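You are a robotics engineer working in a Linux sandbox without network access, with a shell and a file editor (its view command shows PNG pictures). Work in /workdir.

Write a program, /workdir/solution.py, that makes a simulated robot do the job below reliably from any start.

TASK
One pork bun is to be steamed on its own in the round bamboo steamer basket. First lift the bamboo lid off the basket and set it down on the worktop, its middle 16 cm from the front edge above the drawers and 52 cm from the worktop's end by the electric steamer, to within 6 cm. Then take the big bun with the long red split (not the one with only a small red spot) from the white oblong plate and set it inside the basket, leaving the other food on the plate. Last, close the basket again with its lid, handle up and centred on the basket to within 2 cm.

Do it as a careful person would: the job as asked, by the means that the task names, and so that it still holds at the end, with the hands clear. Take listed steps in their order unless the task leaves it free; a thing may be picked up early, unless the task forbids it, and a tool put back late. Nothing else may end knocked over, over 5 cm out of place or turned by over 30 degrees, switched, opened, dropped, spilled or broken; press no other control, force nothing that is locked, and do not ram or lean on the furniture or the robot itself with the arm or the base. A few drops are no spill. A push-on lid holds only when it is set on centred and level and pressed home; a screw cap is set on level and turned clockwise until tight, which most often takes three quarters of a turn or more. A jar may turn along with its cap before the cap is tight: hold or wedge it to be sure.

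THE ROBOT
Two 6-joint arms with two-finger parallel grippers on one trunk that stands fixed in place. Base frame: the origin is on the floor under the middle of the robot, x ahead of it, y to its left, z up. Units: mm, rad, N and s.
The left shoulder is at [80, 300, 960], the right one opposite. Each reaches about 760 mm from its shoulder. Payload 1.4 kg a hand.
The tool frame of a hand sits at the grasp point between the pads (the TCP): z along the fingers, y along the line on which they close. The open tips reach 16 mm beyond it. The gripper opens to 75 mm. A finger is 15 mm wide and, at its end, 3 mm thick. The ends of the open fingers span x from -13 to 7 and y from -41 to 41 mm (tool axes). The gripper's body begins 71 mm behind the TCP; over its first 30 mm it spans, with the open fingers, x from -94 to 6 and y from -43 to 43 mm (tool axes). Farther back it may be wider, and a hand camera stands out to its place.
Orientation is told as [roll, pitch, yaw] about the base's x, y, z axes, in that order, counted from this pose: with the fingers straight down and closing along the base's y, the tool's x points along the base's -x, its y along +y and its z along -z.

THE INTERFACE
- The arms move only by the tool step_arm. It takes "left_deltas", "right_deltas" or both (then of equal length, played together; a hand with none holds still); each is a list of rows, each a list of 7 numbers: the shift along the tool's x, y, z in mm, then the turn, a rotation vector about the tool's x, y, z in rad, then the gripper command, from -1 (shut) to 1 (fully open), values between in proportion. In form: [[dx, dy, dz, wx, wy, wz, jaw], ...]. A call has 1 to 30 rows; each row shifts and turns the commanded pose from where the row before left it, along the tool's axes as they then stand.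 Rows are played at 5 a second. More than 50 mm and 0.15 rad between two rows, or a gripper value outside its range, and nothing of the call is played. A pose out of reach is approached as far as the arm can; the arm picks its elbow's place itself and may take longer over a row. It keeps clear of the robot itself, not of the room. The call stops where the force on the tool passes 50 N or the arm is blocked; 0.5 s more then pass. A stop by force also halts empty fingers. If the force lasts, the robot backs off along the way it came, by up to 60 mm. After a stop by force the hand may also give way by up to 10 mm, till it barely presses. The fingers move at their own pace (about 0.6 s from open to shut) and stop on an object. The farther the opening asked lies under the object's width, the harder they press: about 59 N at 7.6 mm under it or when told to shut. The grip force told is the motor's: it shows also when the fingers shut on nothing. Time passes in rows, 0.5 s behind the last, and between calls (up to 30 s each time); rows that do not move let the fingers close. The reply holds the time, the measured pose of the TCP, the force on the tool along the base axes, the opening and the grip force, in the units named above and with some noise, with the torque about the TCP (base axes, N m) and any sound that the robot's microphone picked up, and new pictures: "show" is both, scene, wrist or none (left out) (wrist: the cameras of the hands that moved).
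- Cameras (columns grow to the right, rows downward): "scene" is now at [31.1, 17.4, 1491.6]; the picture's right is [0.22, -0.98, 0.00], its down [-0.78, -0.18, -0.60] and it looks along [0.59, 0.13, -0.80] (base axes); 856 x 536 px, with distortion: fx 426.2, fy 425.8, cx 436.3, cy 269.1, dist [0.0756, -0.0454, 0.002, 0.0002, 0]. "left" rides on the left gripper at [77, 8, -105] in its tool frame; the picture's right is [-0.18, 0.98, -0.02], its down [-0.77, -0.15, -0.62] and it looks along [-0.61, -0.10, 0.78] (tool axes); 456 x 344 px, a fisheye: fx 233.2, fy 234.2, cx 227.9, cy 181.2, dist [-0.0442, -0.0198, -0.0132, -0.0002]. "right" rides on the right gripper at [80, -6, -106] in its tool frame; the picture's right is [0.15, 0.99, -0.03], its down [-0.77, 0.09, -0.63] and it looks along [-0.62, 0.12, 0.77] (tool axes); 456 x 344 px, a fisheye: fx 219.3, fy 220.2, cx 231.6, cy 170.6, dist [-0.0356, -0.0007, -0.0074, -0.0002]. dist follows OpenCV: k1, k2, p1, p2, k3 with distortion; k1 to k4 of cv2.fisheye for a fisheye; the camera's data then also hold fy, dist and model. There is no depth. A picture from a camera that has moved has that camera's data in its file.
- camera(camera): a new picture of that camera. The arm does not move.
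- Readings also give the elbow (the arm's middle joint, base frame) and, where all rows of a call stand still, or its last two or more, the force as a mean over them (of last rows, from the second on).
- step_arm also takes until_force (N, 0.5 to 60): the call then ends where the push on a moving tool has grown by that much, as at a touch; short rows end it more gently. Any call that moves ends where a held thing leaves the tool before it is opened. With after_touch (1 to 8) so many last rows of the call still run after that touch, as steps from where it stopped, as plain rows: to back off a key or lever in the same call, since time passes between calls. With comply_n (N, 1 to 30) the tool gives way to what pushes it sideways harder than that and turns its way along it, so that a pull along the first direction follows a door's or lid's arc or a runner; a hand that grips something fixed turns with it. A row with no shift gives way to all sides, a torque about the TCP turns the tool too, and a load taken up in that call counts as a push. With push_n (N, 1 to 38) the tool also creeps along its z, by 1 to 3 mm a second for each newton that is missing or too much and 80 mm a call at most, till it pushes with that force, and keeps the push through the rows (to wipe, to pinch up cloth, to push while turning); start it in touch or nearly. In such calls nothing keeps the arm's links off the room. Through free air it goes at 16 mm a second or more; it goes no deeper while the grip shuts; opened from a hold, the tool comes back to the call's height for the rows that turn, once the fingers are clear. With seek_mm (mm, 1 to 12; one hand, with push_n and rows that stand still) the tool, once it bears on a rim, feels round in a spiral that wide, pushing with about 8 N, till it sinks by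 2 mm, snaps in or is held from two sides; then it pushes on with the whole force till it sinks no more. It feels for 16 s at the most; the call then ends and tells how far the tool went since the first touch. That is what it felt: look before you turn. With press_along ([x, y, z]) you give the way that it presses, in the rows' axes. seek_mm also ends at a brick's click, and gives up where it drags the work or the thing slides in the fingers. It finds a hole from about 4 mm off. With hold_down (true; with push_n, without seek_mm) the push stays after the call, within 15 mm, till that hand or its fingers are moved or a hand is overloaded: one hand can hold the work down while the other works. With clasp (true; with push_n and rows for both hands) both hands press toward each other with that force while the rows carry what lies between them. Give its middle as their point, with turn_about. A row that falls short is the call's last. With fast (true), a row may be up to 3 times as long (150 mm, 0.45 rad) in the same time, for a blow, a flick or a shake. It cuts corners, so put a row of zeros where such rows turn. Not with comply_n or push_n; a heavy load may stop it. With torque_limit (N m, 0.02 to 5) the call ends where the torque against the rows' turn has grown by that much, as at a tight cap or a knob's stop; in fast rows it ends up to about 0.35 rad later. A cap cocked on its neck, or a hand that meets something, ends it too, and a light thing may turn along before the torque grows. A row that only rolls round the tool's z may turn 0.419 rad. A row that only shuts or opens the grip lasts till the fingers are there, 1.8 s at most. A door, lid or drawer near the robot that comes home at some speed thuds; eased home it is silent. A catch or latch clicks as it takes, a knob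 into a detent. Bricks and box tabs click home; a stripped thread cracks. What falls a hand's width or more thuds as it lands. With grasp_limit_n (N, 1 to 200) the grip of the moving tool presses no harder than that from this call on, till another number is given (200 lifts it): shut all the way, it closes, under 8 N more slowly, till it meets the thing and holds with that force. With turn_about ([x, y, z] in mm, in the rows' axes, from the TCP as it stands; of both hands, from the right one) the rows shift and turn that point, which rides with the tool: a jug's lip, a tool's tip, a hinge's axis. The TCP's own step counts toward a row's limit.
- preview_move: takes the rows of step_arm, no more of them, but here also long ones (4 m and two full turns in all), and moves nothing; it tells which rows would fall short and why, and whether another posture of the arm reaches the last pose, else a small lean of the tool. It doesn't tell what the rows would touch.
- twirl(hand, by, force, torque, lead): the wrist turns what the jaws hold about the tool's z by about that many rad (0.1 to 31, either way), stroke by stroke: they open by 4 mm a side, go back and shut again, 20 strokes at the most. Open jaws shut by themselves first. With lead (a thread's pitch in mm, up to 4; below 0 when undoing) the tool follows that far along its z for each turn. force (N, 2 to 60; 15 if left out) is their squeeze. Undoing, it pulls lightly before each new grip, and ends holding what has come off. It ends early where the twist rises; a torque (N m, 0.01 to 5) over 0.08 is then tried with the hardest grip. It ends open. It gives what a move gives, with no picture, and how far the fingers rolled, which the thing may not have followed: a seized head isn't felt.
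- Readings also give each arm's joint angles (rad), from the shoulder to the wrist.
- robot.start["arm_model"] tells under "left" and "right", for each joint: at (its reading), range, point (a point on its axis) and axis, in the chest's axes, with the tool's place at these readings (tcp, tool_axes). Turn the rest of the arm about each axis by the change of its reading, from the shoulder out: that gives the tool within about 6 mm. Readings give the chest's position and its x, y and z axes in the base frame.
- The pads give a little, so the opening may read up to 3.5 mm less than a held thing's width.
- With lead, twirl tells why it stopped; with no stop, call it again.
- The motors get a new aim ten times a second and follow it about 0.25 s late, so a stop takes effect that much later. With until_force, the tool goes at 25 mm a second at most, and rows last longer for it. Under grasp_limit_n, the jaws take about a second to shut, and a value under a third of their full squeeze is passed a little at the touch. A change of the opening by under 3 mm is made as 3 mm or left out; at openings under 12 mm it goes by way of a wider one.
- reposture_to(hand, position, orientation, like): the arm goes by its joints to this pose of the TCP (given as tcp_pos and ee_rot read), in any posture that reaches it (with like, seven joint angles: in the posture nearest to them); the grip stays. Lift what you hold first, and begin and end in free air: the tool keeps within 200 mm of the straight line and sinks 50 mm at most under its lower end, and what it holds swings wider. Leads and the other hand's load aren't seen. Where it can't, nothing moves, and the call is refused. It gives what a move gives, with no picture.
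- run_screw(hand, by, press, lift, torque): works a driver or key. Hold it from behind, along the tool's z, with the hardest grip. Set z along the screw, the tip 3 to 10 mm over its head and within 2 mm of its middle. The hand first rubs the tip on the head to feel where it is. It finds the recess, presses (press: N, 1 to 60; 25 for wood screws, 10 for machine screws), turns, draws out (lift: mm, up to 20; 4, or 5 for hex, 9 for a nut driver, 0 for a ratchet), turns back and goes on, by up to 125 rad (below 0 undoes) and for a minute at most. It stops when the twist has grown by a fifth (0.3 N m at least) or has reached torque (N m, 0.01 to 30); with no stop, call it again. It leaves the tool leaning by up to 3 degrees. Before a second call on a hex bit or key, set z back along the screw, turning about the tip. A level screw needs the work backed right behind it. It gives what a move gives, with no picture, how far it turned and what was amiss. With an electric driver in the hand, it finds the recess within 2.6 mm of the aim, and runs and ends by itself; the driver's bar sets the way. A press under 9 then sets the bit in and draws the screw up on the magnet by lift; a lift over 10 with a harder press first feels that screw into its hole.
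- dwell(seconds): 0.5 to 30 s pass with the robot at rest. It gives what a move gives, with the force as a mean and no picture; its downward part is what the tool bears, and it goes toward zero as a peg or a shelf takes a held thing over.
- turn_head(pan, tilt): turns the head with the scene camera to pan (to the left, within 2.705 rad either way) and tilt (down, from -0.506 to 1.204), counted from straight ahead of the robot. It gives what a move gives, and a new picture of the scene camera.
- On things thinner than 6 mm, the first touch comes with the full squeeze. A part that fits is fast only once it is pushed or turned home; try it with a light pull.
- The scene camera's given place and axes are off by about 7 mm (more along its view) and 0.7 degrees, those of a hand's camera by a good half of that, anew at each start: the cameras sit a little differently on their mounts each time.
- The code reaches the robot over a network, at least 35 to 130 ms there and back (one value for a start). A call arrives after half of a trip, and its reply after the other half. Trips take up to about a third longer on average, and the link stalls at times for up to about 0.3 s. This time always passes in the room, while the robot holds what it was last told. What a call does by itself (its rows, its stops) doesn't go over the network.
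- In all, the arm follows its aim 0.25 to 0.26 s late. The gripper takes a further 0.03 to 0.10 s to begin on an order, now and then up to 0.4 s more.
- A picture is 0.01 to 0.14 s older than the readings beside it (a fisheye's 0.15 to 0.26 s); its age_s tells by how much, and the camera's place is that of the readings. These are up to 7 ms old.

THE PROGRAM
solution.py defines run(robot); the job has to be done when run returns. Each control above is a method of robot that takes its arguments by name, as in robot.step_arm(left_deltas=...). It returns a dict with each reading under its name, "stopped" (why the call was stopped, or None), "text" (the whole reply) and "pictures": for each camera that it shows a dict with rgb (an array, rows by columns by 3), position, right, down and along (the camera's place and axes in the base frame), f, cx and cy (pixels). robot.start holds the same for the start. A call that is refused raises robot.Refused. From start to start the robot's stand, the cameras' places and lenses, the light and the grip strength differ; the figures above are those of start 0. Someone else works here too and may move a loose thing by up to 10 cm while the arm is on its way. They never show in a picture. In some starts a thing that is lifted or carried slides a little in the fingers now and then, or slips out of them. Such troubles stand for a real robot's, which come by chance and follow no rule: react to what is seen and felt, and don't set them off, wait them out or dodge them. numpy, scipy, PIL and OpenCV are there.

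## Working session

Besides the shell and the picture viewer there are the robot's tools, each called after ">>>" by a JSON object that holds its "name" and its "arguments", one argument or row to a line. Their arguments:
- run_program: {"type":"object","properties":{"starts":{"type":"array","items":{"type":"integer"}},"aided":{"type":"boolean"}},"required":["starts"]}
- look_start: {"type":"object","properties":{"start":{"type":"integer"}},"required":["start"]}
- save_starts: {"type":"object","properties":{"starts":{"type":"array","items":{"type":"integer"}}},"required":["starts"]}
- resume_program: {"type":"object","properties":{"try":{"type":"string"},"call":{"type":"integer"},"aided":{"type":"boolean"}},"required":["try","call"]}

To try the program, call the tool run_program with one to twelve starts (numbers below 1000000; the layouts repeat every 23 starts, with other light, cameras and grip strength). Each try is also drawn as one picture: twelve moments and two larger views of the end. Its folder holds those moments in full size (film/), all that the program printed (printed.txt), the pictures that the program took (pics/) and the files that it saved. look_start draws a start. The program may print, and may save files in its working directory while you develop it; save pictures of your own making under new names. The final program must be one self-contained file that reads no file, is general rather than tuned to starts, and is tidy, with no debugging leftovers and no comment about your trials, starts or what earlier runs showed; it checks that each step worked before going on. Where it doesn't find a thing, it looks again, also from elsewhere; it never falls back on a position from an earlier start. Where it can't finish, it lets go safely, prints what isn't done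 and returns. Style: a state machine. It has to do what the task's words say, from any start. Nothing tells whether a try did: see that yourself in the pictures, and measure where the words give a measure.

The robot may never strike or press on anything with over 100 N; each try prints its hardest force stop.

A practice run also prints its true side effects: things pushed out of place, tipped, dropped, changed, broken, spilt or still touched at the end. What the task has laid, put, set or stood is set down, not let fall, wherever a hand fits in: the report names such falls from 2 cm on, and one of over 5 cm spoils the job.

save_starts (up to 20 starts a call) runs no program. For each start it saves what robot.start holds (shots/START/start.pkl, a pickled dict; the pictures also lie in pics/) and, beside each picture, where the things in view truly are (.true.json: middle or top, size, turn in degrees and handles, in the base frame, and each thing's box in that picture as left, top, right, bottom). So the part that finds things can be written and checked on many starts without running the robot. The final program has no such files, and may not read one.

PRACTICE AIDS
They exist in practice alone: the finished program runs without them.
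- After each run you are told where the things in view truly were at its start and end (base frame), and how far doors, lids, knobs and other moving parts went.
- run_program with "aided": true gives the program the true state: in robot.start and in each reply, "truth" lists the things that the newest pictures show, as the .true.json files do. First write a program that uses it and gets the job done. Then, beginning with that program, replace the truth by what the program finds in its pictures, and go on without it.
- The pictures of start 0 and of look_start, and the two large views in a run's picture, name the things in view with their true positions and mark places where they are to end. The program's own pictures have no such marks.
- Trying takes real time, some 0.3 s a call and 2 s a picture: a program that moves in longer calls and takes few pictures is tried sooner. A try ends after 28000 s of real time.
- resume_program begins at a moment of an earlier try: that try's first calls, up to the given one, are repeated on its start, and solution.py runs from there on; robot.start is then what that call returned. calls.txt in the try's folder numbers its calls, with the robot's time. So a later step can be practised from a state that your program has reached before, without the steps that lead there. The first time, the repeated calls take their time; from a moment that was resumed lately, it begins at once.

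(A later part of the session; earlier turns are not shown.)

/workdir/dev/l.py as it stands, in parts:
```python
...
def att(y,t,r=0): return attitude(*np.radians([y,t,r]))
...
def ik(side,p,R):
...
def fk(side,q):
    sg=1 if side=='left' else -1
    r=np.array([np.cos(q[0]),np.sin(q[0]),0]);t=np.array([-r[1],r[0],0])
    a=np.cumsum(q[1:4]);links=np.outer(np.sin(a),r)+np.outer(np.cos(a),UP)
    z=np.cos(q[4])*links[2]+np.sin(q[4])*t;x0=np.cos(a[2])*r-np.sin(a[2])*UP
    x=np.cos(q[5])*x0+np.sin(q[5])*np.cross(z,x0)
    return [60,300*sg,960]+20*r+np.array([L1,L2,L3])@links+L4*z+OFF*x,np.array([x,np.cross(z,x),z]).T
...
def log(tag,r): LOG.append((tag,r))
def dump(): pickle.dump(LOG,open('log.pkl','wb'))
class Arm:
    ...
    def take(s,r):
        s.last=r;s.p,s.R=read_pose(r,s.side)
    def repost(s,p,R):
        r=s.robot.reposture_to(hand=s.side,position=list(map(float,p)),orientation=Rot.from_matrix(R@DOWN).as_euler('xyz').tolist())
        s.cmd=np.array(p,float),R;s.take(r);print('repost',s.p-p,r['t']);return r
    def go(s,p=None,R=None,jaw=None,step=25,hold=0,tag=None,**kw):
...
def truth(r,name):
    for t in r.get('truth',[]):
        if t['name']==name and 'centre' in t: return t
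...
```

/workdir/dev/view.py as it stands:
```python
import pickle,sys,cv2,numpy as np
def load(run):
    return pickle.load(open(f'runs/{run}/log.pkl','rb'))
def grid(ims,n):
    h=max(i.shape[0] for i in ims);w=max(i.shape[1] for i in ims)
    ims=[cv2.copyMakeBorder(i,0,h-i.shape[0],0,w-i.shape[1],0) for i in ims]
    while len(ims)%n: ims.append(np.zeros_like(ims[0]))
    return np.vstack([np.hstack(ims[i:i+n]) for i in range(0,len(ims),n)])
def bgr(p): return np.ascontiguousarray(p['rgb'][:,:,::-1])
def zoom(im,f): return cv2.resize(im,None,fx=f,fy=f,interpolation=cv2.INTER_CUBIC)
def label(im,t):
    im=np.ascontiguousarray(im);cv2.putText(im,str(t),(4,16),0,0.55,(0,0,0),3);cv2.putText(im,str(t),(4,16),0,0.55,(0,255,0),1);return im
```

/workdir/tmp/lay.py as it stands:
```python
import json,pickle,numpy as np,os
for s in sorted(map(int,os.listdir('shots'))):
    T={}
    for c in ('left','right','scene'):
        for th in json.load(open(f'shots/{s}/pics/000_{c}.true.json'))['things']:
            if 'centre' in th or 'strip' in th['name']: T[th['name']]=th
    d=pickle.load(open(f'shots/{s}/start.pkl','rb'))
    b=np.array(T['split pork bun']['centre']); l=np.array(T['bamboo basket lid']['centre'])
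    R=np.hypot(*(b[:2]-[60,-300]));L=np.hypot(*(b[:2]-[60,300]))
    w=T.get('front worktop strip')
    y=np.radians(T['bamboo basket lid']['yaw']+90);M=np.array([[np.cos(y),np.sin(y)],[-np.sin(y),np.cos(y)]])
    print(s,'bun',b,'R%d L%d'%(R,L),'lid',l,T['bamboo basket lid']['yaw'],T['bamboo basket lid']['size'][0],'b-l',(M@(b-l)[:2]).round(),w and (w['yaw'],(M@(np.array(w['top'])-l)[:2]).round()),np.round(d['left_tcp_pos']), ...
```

View /workdir/start0/pics/000_scene.png

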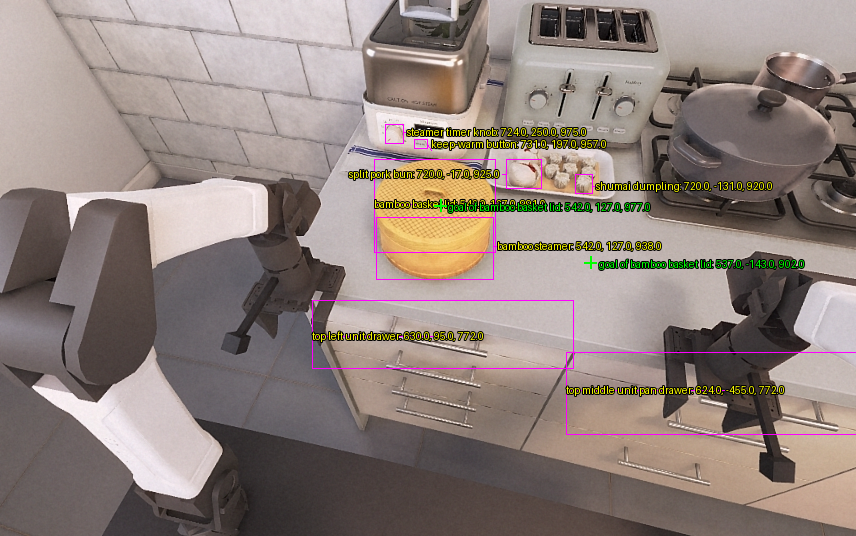

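```bash
cd /workdir; python3 -c "
import pickle
d=pickle.load(open('shots/0/start.pkl','rb'))
print(d.keys())
import pprint
pprint.pprint(d['arm_model'],width=200)
p=d['pictures']['left'];print({k:v for k,v in p.items() if k!='rgb'})
"; python3 tmp/lay.py; ls runs
```

```text
dict_keys(['stopped', 'text', 't', 'left_tcp_pos', 'left_ee_rot', 'left_ft_force', 'left_wrist_torque', 'left_grip_width', 'left_gripper_force', 'left_joint angles', 'left_elbow', 'right_tcp_pos', 'right_ee_rot', 'right_ft_force', 'right_wrist_torque', 'right_grip_width', 'right_gripper_force', 'right_joint angles', 'right_elbow', 'chest position', 'chest axes', 'head pan, tilt', 'pictures', 'arm_model'])
{'left': {'at': [-0.00541, 0.13858, 0.0, 2.06595, 0.92921, 1.57743, -0.00454],
          'axis': [[0.0, 0.0, -1.0], [-0.0053, 1.0, 0.0], [0.0, 0.0, 0.0], [-0.0053, 1.0, 0.0], [-0.0053, 1.0, 0.0], [1.0, 0.0053, 0.0079], [-0.0079, -0.0066, 0.9999]],
          'point': [[60.0, 300.0, -40.9], [80.0, 300.1, 0.0], [80.0, 300.1, 0.0], [116.5, 300.3, 261.5], [349.4, 301.5, 164.8], [389.5, 301.8, 91.1], [350.3, 301.8, 55.5]],
          'range': [[-2.58309, 3.01942], [-1.53589, 2.05949], [0.0, 0.0], [0.03491, 3.05433], [-1.53589, 1.53589], [0.03491, 3.10669], [-2.05949, 2.05949]],
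          'slides': [False, False, False, False, False, False, False],
          'tcp': [307.3, 302.6, -75.9],
          'tool_axes': [[-1.0, -0.0007, -0.0079], [-0.0008, 1.0, 0.0066], [0.0079, 0.0066, -0.9999]]},
 'right': {'at': [-0.0007, 0.14015, 0.0, 2.06752, 0.93585, 1.56329, -0.00489],
           'axis': [[0.0, 0.0, 1.0], [0.0007, 1.0, 0.0], [0.0, 0.0, 0.0], [0.0007, 1.0, 0.0], [0.0007, 1.0, 0.0], [-1.0, 0.0007, 0.0021], [-0.002, 0.0074, -1.0]],
           'point': [[60.0, -300.0, -40.9], [80.0, -300.0, 0.0], [80.0, -300.0, 0.0], [116.9, -300.0, 261.4], [349.5, -300.2, 163.9], [388.9, -300.2, 89.8], [349.3, -299.9, 54.6]],
           'range': [[-2.58309, 3.01942], [-1.53589, 2.05949], [0.0, 0.0], [0.03491, 3.05433], [-1.53589, 1.53589], [0.03491, 3.10669], [-2.05949, 2.05949]],
           'slides': [False, False, False, False, False, False, False],
           'tcp': [305.0, -299.1, -76.3],
           'tool_axes': [[-1.0, -0.0042, 0.002], [-0.0041, 1.0, 0.0074], [-0.002, 0.0074, -1.0]]}}
{'position': array([230.3, 309.5, 987.7]), 'right': array([0.179 , 0.9836, 0.0228]), 'down': array([ 0.7651, -0.1537,  0.6254]), 'along': array([ 0.6186, -0.0944, -0.78  ]), 'f': 233.2, 'cx': 227.9, 'cy': 181.2, 'fy': 234.2, 'dist': array([-0.0442, -0.0198, -0.0132, -0.0002]), 'model': 'fisheye', 'age_s': 0.239}
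0 bun [720. -17. 925.] R718 L732 lid [542. 127. 991.] -90.0 200.0 b-l [ 178. -144.] (-90.0, array([ -28., -580.])) [307. 303. 884.] [ 305. -299.  884.]
1 bun [691. -17. 929.] R691 L706 lid [517. 130. 995.] -91.0 200.0 b-l [ 177. -144.] (-91.0, array([ -28., -581.])) [306. 302. 885.] [ 299. -244.  884.]
2 bun [759.  12. 919.] R765 L756 lid [570. 140. 985.] -86.0 200.0 b-l [ 180. -141.] (-86.0, array([ -20., -580.])) [306. 301. 885.] [ 397. -303.  884.]
3 bun [660. -36. 925.] R655 L687 lid [480. 105. 990.] -89.0 200.0 b-l [ 178. -144.] (-89.0, array([ -27., -580.])) [ 306.  297. 1033.] [ 237. -461. 1034.]
4 bun [717. -51. 918.] R702 L744 lid [553. 107. 984.] -95.0 200.0 b-l [ 177. -143.] (-95.0, array([ -27., -580.])) [308. 299. 885.] [ 304. -302.  884.]
5 bun [668. -52. 915.] R656 L702 lid [485.  83. 982.] -88.0 200.0 b-l [ 178. -141.] (-88.0, array([ -21., -580.])) [378. 408. 885.] [ 299. -245.  884.]
6 bun [782.  49. 929.] R801 L764 lid [589. 172. 996.] -84.0 200.0 b-l [ 179. -143.] (-84.0, array([ -23., -580.])) [302. 301. 891.] [ 398. -303.  884.]
7 bun [689. -60. 927.] R673 L724 lid [504.  73. 993.] -87.0 200.0 b-l [ 178. -142.] (-87.0, array([ -24., -580.])) [381. 409. 881.] [ 307. -298.  885.]
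8 bun [676.   6. 924.] R687 L682 lid [488. 135. 991.] -86.0 200.0 b-l [ 179. -142.] None [ 236.  459. 1033.] [ 306. -302.  884.]
9 bun [675.  18. 913.] R692 L676 lid [483. 142. 979.] -84.0 200.0 b-l [ 178. -143.] (-84.0, array([ -28., -579.])) [ 236.  463. 1034.] [ 309. -303.  885.]
10 bun [709. -42. 928.] R698 L733 lid [542. 114. 994.] -94.0 200.0 b-l [ 177. -144.] (-94.0, array([ -27., -580.])) [307. 299. 884.] [ 298. -245.  884.]
11 bun [730.  61. 931.] R761 L711 lid [558. 210. 998.] -92.0 200.0 b-l [ 177. -143.] None [306. 303. 884.] [ 306. -298.  884.]
12 bun [ 813. -171.  926.] R763 L888 lid [628. -37. 992.] -87.0 200.0 b-l [ 178. -143.] (-87.0, array([ -25., -579.])) [393. 297. 891.] [ 398. -304.  884.]
13 bun [684.  -1. 932.] R691 L692 lid [506. 142. 998.] -90.0 200.0 b-l [ 178. -143.] (-90.0, array([ -25., -580.])) [300. 246. 886.] [ 293. -376.  884.]
14 bun [669. -81. 916.] R647 L718 lid [494.  65. 982.] -91.0 200.0 b-l [ 178. -143.] (-91.0, array([ -26., -580.])) [ 306.  301. 1033.] [ 237. -463. 1034.]
15 bun [719.  86. 924.] R763 L692 lid [526. 209. 990.] -84.0 200.0 b-l [ 179. -143.] (-84.0, array([ -21., -580.])) [306. 301. 885.] [ 306. -299.  884.]
16 bun [629. -18. 929.] R635 L651 lid [452. 126. 995.] -91.0 200.0 b-l [ 179. -141.] (-91.0, array([ -19., -579.])) [ 303.  299. 1032.] [ 237. -463. 1035.]
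17 bun [662. -15. 931.] R666 L679 lid [473. 113. 997.] -86.0 200.0 b-l [ 180. -141.] (-86.0, array([ -19., -580.])) [ 238.  461. 1034.] [ 290. -377.  884.]
18 bun [723.  85. 922.] R766 L696 lid [530. 209. 988.] -84.0 200.0 b-l [ 179. -143.] (-84.0, array([ -24., -581.])) [305. 298. 885.] [ 306. -299.  884.]
19 bun [632. -19. 923.] R637 L654 lid [458. 128. 989.] -92.0 200.0 b-l [ 179. -141.] (-92.0, array([ -20., -580.])) [ 305.  298. 1033.] [ 237. -461. 1034.]
20 bun [649. -32. 929.] R647 L676 lid [462.  99. 996.] -86.0 200.0 b-l [ 177. -144.] (-86.0, array([ -26., -581.])) [ 305.  301. 1033.] [ 240. -465. 1034.]
21 bun [661.   3. 918.] R673 L670 lid [472. 132. 984.] -86.0 200.0 b-l [ 180. -142.] (-86.0, array([ -20., -580.])) [ 238.  461. 1034.] [ 303. -300.  885.]
22 bun [674. -19. 926.] R675 L691 lid [485. 110. 992.] -86.0 200.0 b-l [ 180. -142.] (-86.0, array([ -18., -580.])) [377. 409. 886.] [ 306. -302.  884.]
23 bun [720. -17. 925.] R718 L732 lid [542. 127. 991.] -90.0 200.0 b-l [ 178. -144.] (-90.0, array([ -28., -580.])) [307. 297. 885.] [ 305. -303.  884.]
29 bun [782.  49. 929.] R801 L764 lid [589. 172. 996.] -84.0 200.0 b-l [ 179. -143.] (-84.0, array([ -23., -580.])) [302. 300. 892.] [ 398. -300.  886.]
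46 bun [720. -17. 925.] R718 L732 lid [542. 127. 991.] -90.0 200.0 b-l [ 178. -144.] (-90.0, array([ -28., -580.])) [308. 301. 885.] [ 305. -303.  884.]
52 bun [782.  49. 929.] R801 L764 lid [589. 172. 996.] -84.0 200.0 b-l [ 179. -143.] (-84.0, array([ -23., -580.])) [302. 300. 891.] [ 399. -300.  886.]
003_start0
004_start0
005_start0
006_start0
007_start0
007_start29
008_start0
009_start0
010_start0
011_start0
```

```bash
cd /workdir; python3 -c "
import sys;sys.path.insert(0,'dev')
from view import *
for r in ['004_start0','008_start0','009_start0','010_start0','011_start0']:
    L=load(r)
    print(r,[(i,t,list(x['pictures'])) for i,(t,x) in enumerate(L) if x.get('pictures')])
"
```

```text
004_start0 [(0, 'start', ['scene', 'right', 'left']), (5, 'head', ['scene']), (7, 'side1', ['scene']), (8, 'side2', ['scene']), (9, 'side3', ['scene']), (11, 'bun1', ['scene', 'right']), (12, 'bun2', ['scene', 'right']), (13, 'bun3', ['scene', 'right']), (14, 'bun4', ['scene', 'right']), (16, 'rim1', ['scene', 'right']), (18, 'rim2', ['scene', 'right']), (22, 'lid1', ['scene', 'left']), (23, 'lid2', ['scene', 'left']), (24, 'lid3', ['scene', 'left']), (25, 'lid4', ['scene', 'left']), (29, 'lidside', ['scene', 'right'])]
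008_start0 [(2, 'head', ['scene']), (16, 'p3', ['scene', 'right']), (18, 'p4', ['scene', 'right']), (20, 'p5', ['scene', 'right']), (22, 'p6', ['scene', 'right']), (24, 'p7', ['scene', 'right']), (26, 'p8', ['scene', 'right']), (28, 'p9', ['scene', 'right']), (30, 'p10', ['scene', 'right']), (32, 'p11', ['scene', 'right']), (34, 'p12', ['scene', 'right']), (48, 'l2', ['scene', 'left']), (50, 'l3', ['scene', 'left']), (52, 'l4', ['scene', 'left']), (54, 'l5', ['scene', 'left']), (57, 'l6', ['scene', 'left']), (67, 'l7', ['scene', 'left']), (75, 'l9', ['scene', 'left']), (84, 'l10', ['scene', 'left']), (87, 'l12', ['scene', 'left'])]
009_start0 [(2, 'head', ['scene']), (10, 'p4', ['scene', 'right']), (12, 'p5', ['scene', 'right']), (14, 'p6', ['scene', 'right']), (16, 'p7', ['scene', 'right']), (19, 'p12', ['scene', 'right']), (31, 'l3', ['scene', 'left']), (33, 'l4', ['scene', 'left']), (35, 'l5', ['scene', 'left']), (38, 'l6', ['scene', 'left']), (47, 'l7', ['scene', 'left']), (50, 'l8', ['scene', 'left']), (53, 'open', ['scene', 'left']), (55, 'b1', ['scene', 'right']), (57, 'b2', ['scene', 'right']), (59, 'b3', ['scene', 'right']), (61, 'b4', ['scene', 'right']), (63, 'b5', ['scene', 'right']), (65, 'b6', ['scene', 'right']), (67, 'b7', ['scene', 'right']), (69, 'b8', ['scene', 'right']), (76, 'b9', ['scene', 'right']), (79, 'b10', ['scene', 'right']), (82, 'b11', ['scene', 'right']), (96, 'l81', ['scene', 'left']), (100, 'l9', ['scene', 'left']), (115, 'l10', ['scene', 'left']), (118, 'l12', ['scene', 'left'])]
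010_start0 [(1, 'head', ['scene']), (11, 'h-2_0_50_30', ['scene', 'left']), (22, 'after', ['scene', 'left']), (31, 'h-6_0_50_30', ['scene', 'left']), (40, 'after', ['scene', 'left']), (50, 'h-10_0_50_30', ['scene', 'left']), (57, 'after', ['scene', 'left']), (65, 'h-14_0_50_30', ['scene', 'left']), (74, 'after', ['scene', 'left']), (83, 'h-18_0_50_30', ['scene', 'left']), (92, 'after', ['scene', 'left']), (101, 'h-8_0_50_15', ['scene', 'left']), (109, 'after', ['scene', 'left']), (118, 'h-8_0_50_60', ['scene', 'left']), (128, 'after', ['scene', 'left']), (136, 'h-10_0_60_30', ['scene', 'left']), (146, 'after', ['scene', 'left']), (154, 'h-5_0_40_30', ['scene', 'left']), (161, 'after', ['scene', 'left'])]
011_start0 [(1, 'head', ['scene']), (13, 'h-0_-75_50_60', ['scene', 'left']), (21, 'after', ['scene', 'left']), (30, 'h-0_-70_50_25', ['scene', 'left']), (37, 'after', ['scene', 'left']), (48, 'h-8_-70_60_60', ['scene', 'left']), (55, 'after', ['scene', 'left']), (65, 'h--8_-70_60_60', ['scene', 'left']), (72, 'after', ['scene', 'left']), (82, 'h-0_-40_50_60', ['scene', 'left']), (89, 'after', ['scene', 'left']), (101, 'h-0_-80_60_60', ['scene', 'left']), (110, 'after', ['scene', 'left']), (120, 'h-0_-30_65_60', ['scene', 'left']), (128, 'after', ['scene', 'left'])]
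```

```bash
cd /workdir; python3 -c "
import sys;sys.path.insert(0,'dev')
from view import *
L=load('009_start0')
ims=[label(bgr(L[i][1]['pictures']['right'])[::-1,::-1],L[i][0]) for i in (10,12,19,55,57,59,61,63,65,67,69,76)]
cv2.imwrite('tmp/a.png',grid(ims,4))
ims=[label(bgr(L[i][1]['pictures']['scene']),L[i][0]) for i in (2,53,61,76)]
cv2.imwrite('tmp/b.png',grid(ims,2))
"
```

```text
(no output)
```

View /workdir/tmp/a.png

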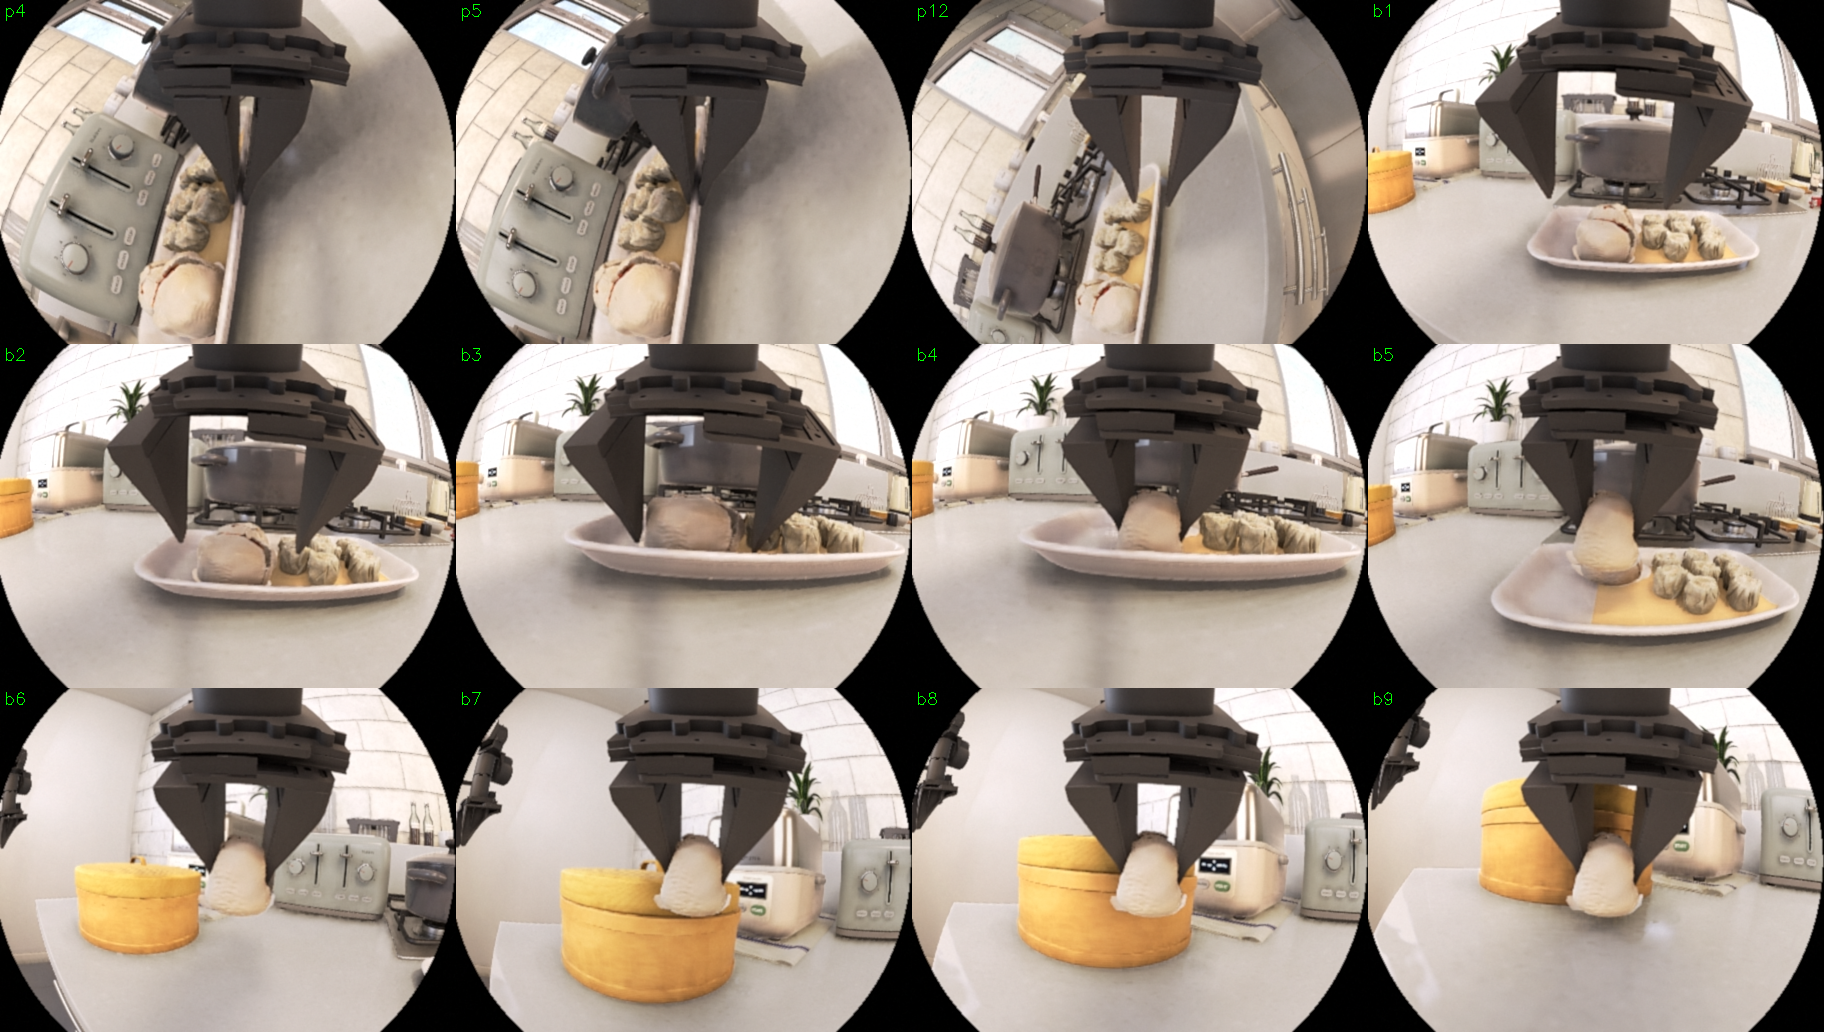

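View /workdir/tmp/b.png

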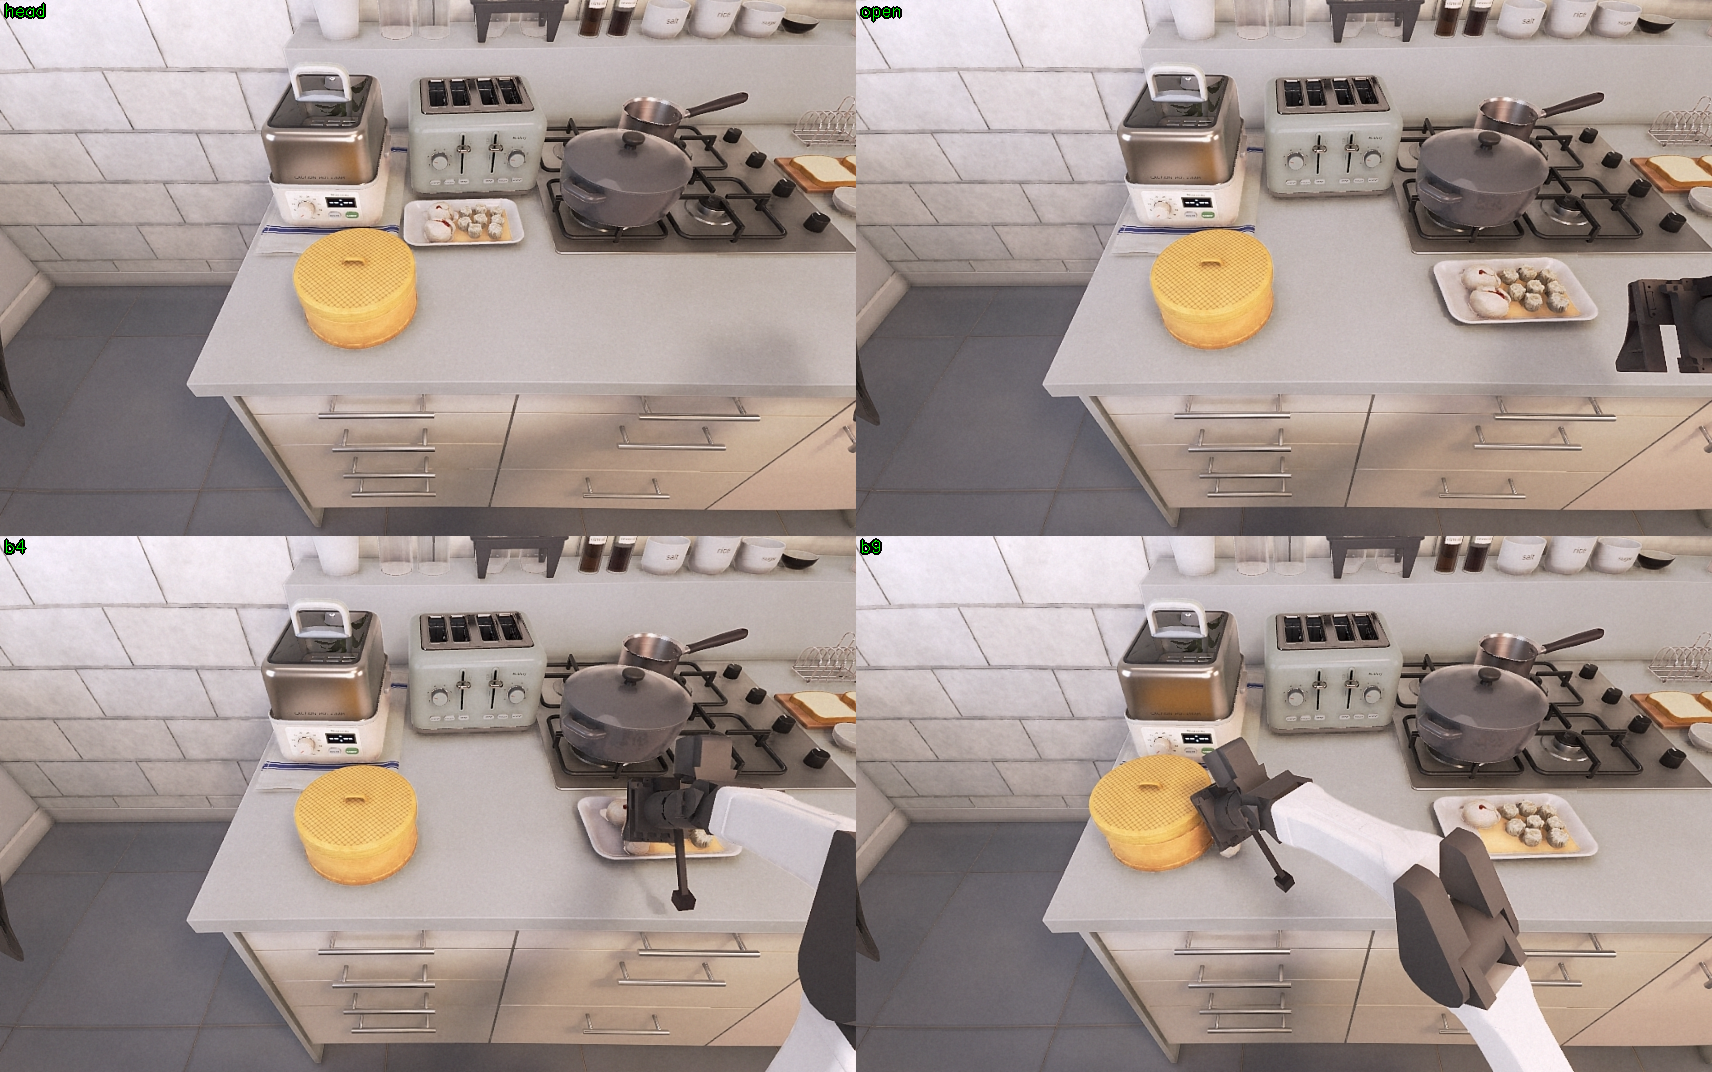

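```bash
cd /workdir; python3 -c "
import sys;sys.path.insert(0,'dev')
from view import *
L=load('008_start0')
ims=[label(zoom(bgr(L[i][1]['pictures']['scene'])[130:400,380:780],2),L[i][0]) for i in (16,18,26,32)]
L4=load('004_start0')
ims+=[label(zoom(bgr(L4[i][1]['pictures']['scene'])[130:400,380:780],2),L4[i][0]) for i in (16,18)]
cv2.imwrite('tmp/b.png',grid(ims,2))
ims=[label(np.rot90(bgr(L4[i][1]['pictures']['right']),1),L4[i][0]) for i in (16,18)]+[label(np.rot90(bgr(L[i][1]['pictures']['right']),1),L[i][0]) for i in (16,18,34)]
cv2.imwrite('tmp/a.png',grid(ims,5))
"
```

```text
(no output)
```

View /workdir/tmp/b.png

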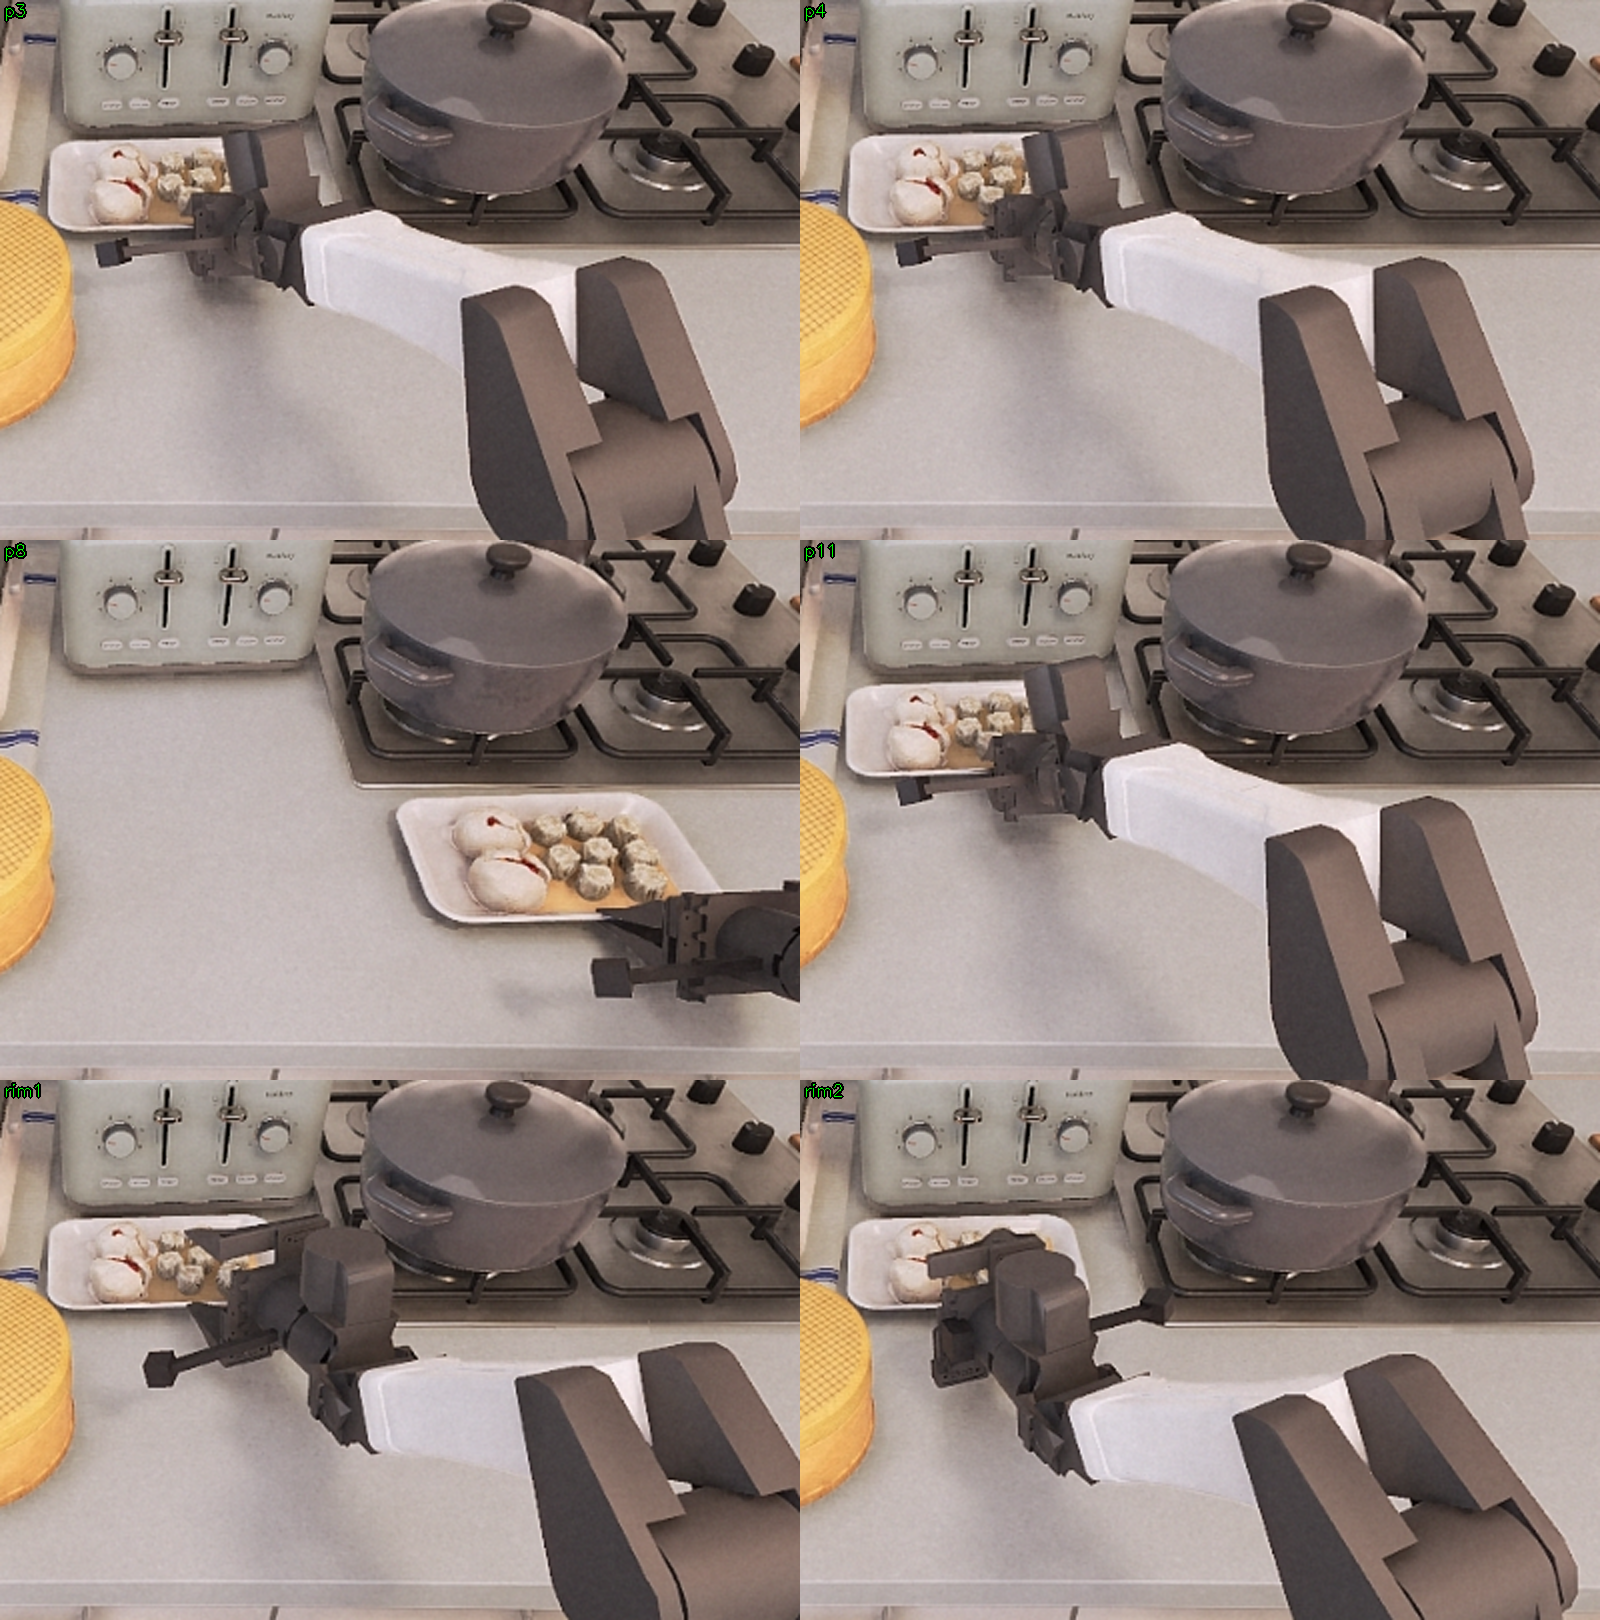

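View /workdir/tmp/a.png

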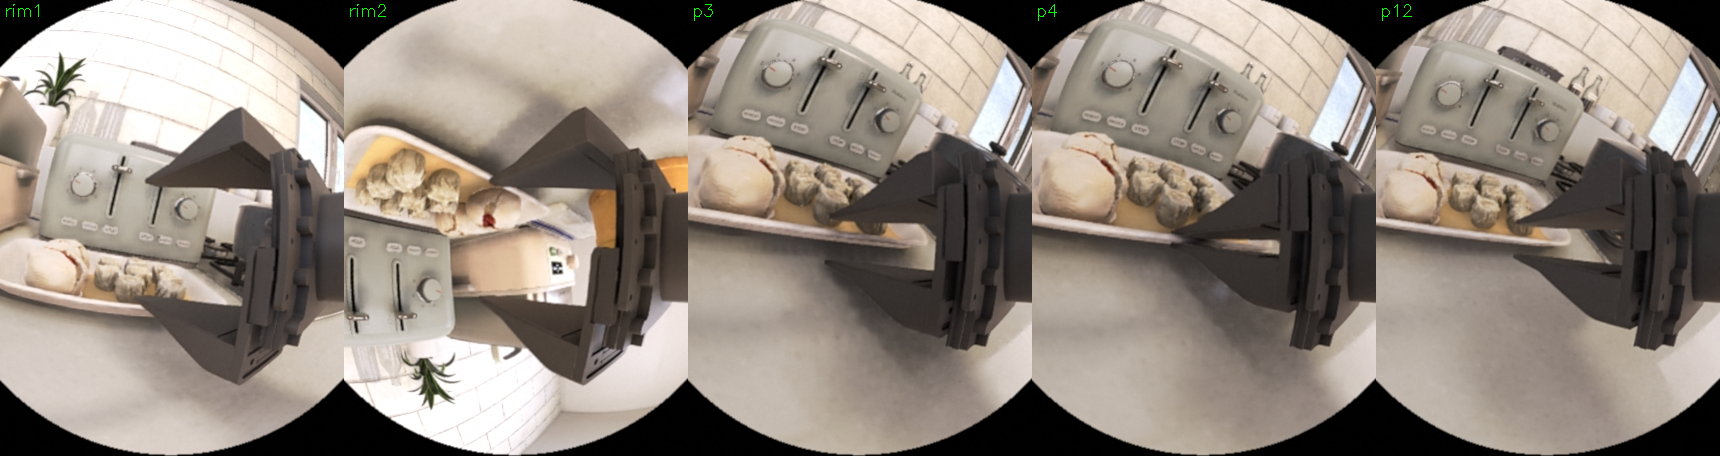

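```bash
cd /workdir; cat > dev/e6.py <<'EOF'
import sys
def ok(side,p,R):
    q,d=ik(side,p,R);return 150<d<511 and abs(q[3]-.24)<1.45 and abs(q[4])<1.4 and abs(q[5])<2.0
def jgo(A,p,R,tag):
    q0=ik(A.side,*A.cmd)[0];q1=ik(A.side,p,R)[0]
    n=int(max(np.abs(q1-q0).sum()/0.1,np.linalg.norm(p-A.p)/25))+1;rows=[]
    for i in range(1,n+1):
        pc,Rc=fk(A.side,q0+(q1-q0)*i/n)
        rows.append([*map(float,A.cmd[1].T@(pc-A.cmd[0])),*map(float,Rot.from_matrix(A.cmd[1].T@Rc).as_rotvec()),float(A.jaw)]);A.cmd=pc,Rc
    rows+=[[0,0,0,0,0,0,A.jaw]]*3
    for i in range(0,len(rows),30):
        r=A.robot.step_arm(**{A.side+'_deltas':rows[i:i+30]},show='wrist' if tag and i+30>=len(rows) else 'none')
    A.take(r);log(tag,r);print(tag,A.p,r['stopped'])
def run(robot):
  sys.stdout=open('out.txt','w')
  try:
    log('start',robot.start)
    L=Arm(robot,'left');R=Arm(robot,'right')
    for A,s in((L,1),(R,-1)):
        if A.p[2]<1000:A.go([A.p[0],A.p[1],1004])
        A.repost([250,520*s,1030],att(30*s,10))
    r=robot.turn_head(pan=0.0,tilt=0.8);log('head',r)
    t=truth(r,K);c=np.array(t['centre']);c[2]=t['foot_top_z'][0]
    b=np.array(truth(r,B)['centre']);b[2]=c[2];wy=t['yaw']+90
    M=Rot.from_euler('z',wy,degrees=True)
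    for i,(d,yaw,tilt,roll) in enumerate([((-170,-400,120),60,30,0),((-20,-450,120),50,40,0),((-20,-450,70),5,40,0),((-20,-300,70),50,40,0),((-100,-150,100),40,45,0),((-60,-100,150),40,50,0),((-160,-100,150),40,25,0),((-160,-180,150),70,45,80),((-60,-260,120),75,50,90),((60,-230,80),4,52,90),((85,-230,50),4,55,90),((-40,-260,120),4,45,90),((-40,-260,120),30,45,0),((50,-220,100),25,50,0),((-170,-400,120),60,30,0)]):
        p=c+M.apply(d);A=att(yaw+wy,tilt,roll)
        for k in range(12):
            if ok('right',p,A):jgo(R,p,A,f'R{i}');break
            p=p+[-8,-3,0]
    R.repost([250,-520,1030],att(-30,10))
    for i,(d,yaw,tilt,roll) in enumerate([((-170,200,160),-40,30,0),((-150,30,160),-10,30,0),((-60,120,160),-60,40,0),((-20,40,150),-75,50,0),((-5,10,140),-75,55,0),((-40,20,150),-30,50,0),((-120,0,150),10,50,0),((-120,100,150),-40,50,0),((-170,200,160),-40,30,0)]):
        p=c+M.apply(d);A=att(yaw+wy,tilt,roll)
        for k in range(20):
            if ok('left',p,A):jgo(L,p,A,f'L{i}');break
            p=p+[-8,4,0]
  finally:
    dump();sys.stdout.flush()
EOF
cat dev/l.py dev/e6.py > solution.py
```

```text
(no output)
```

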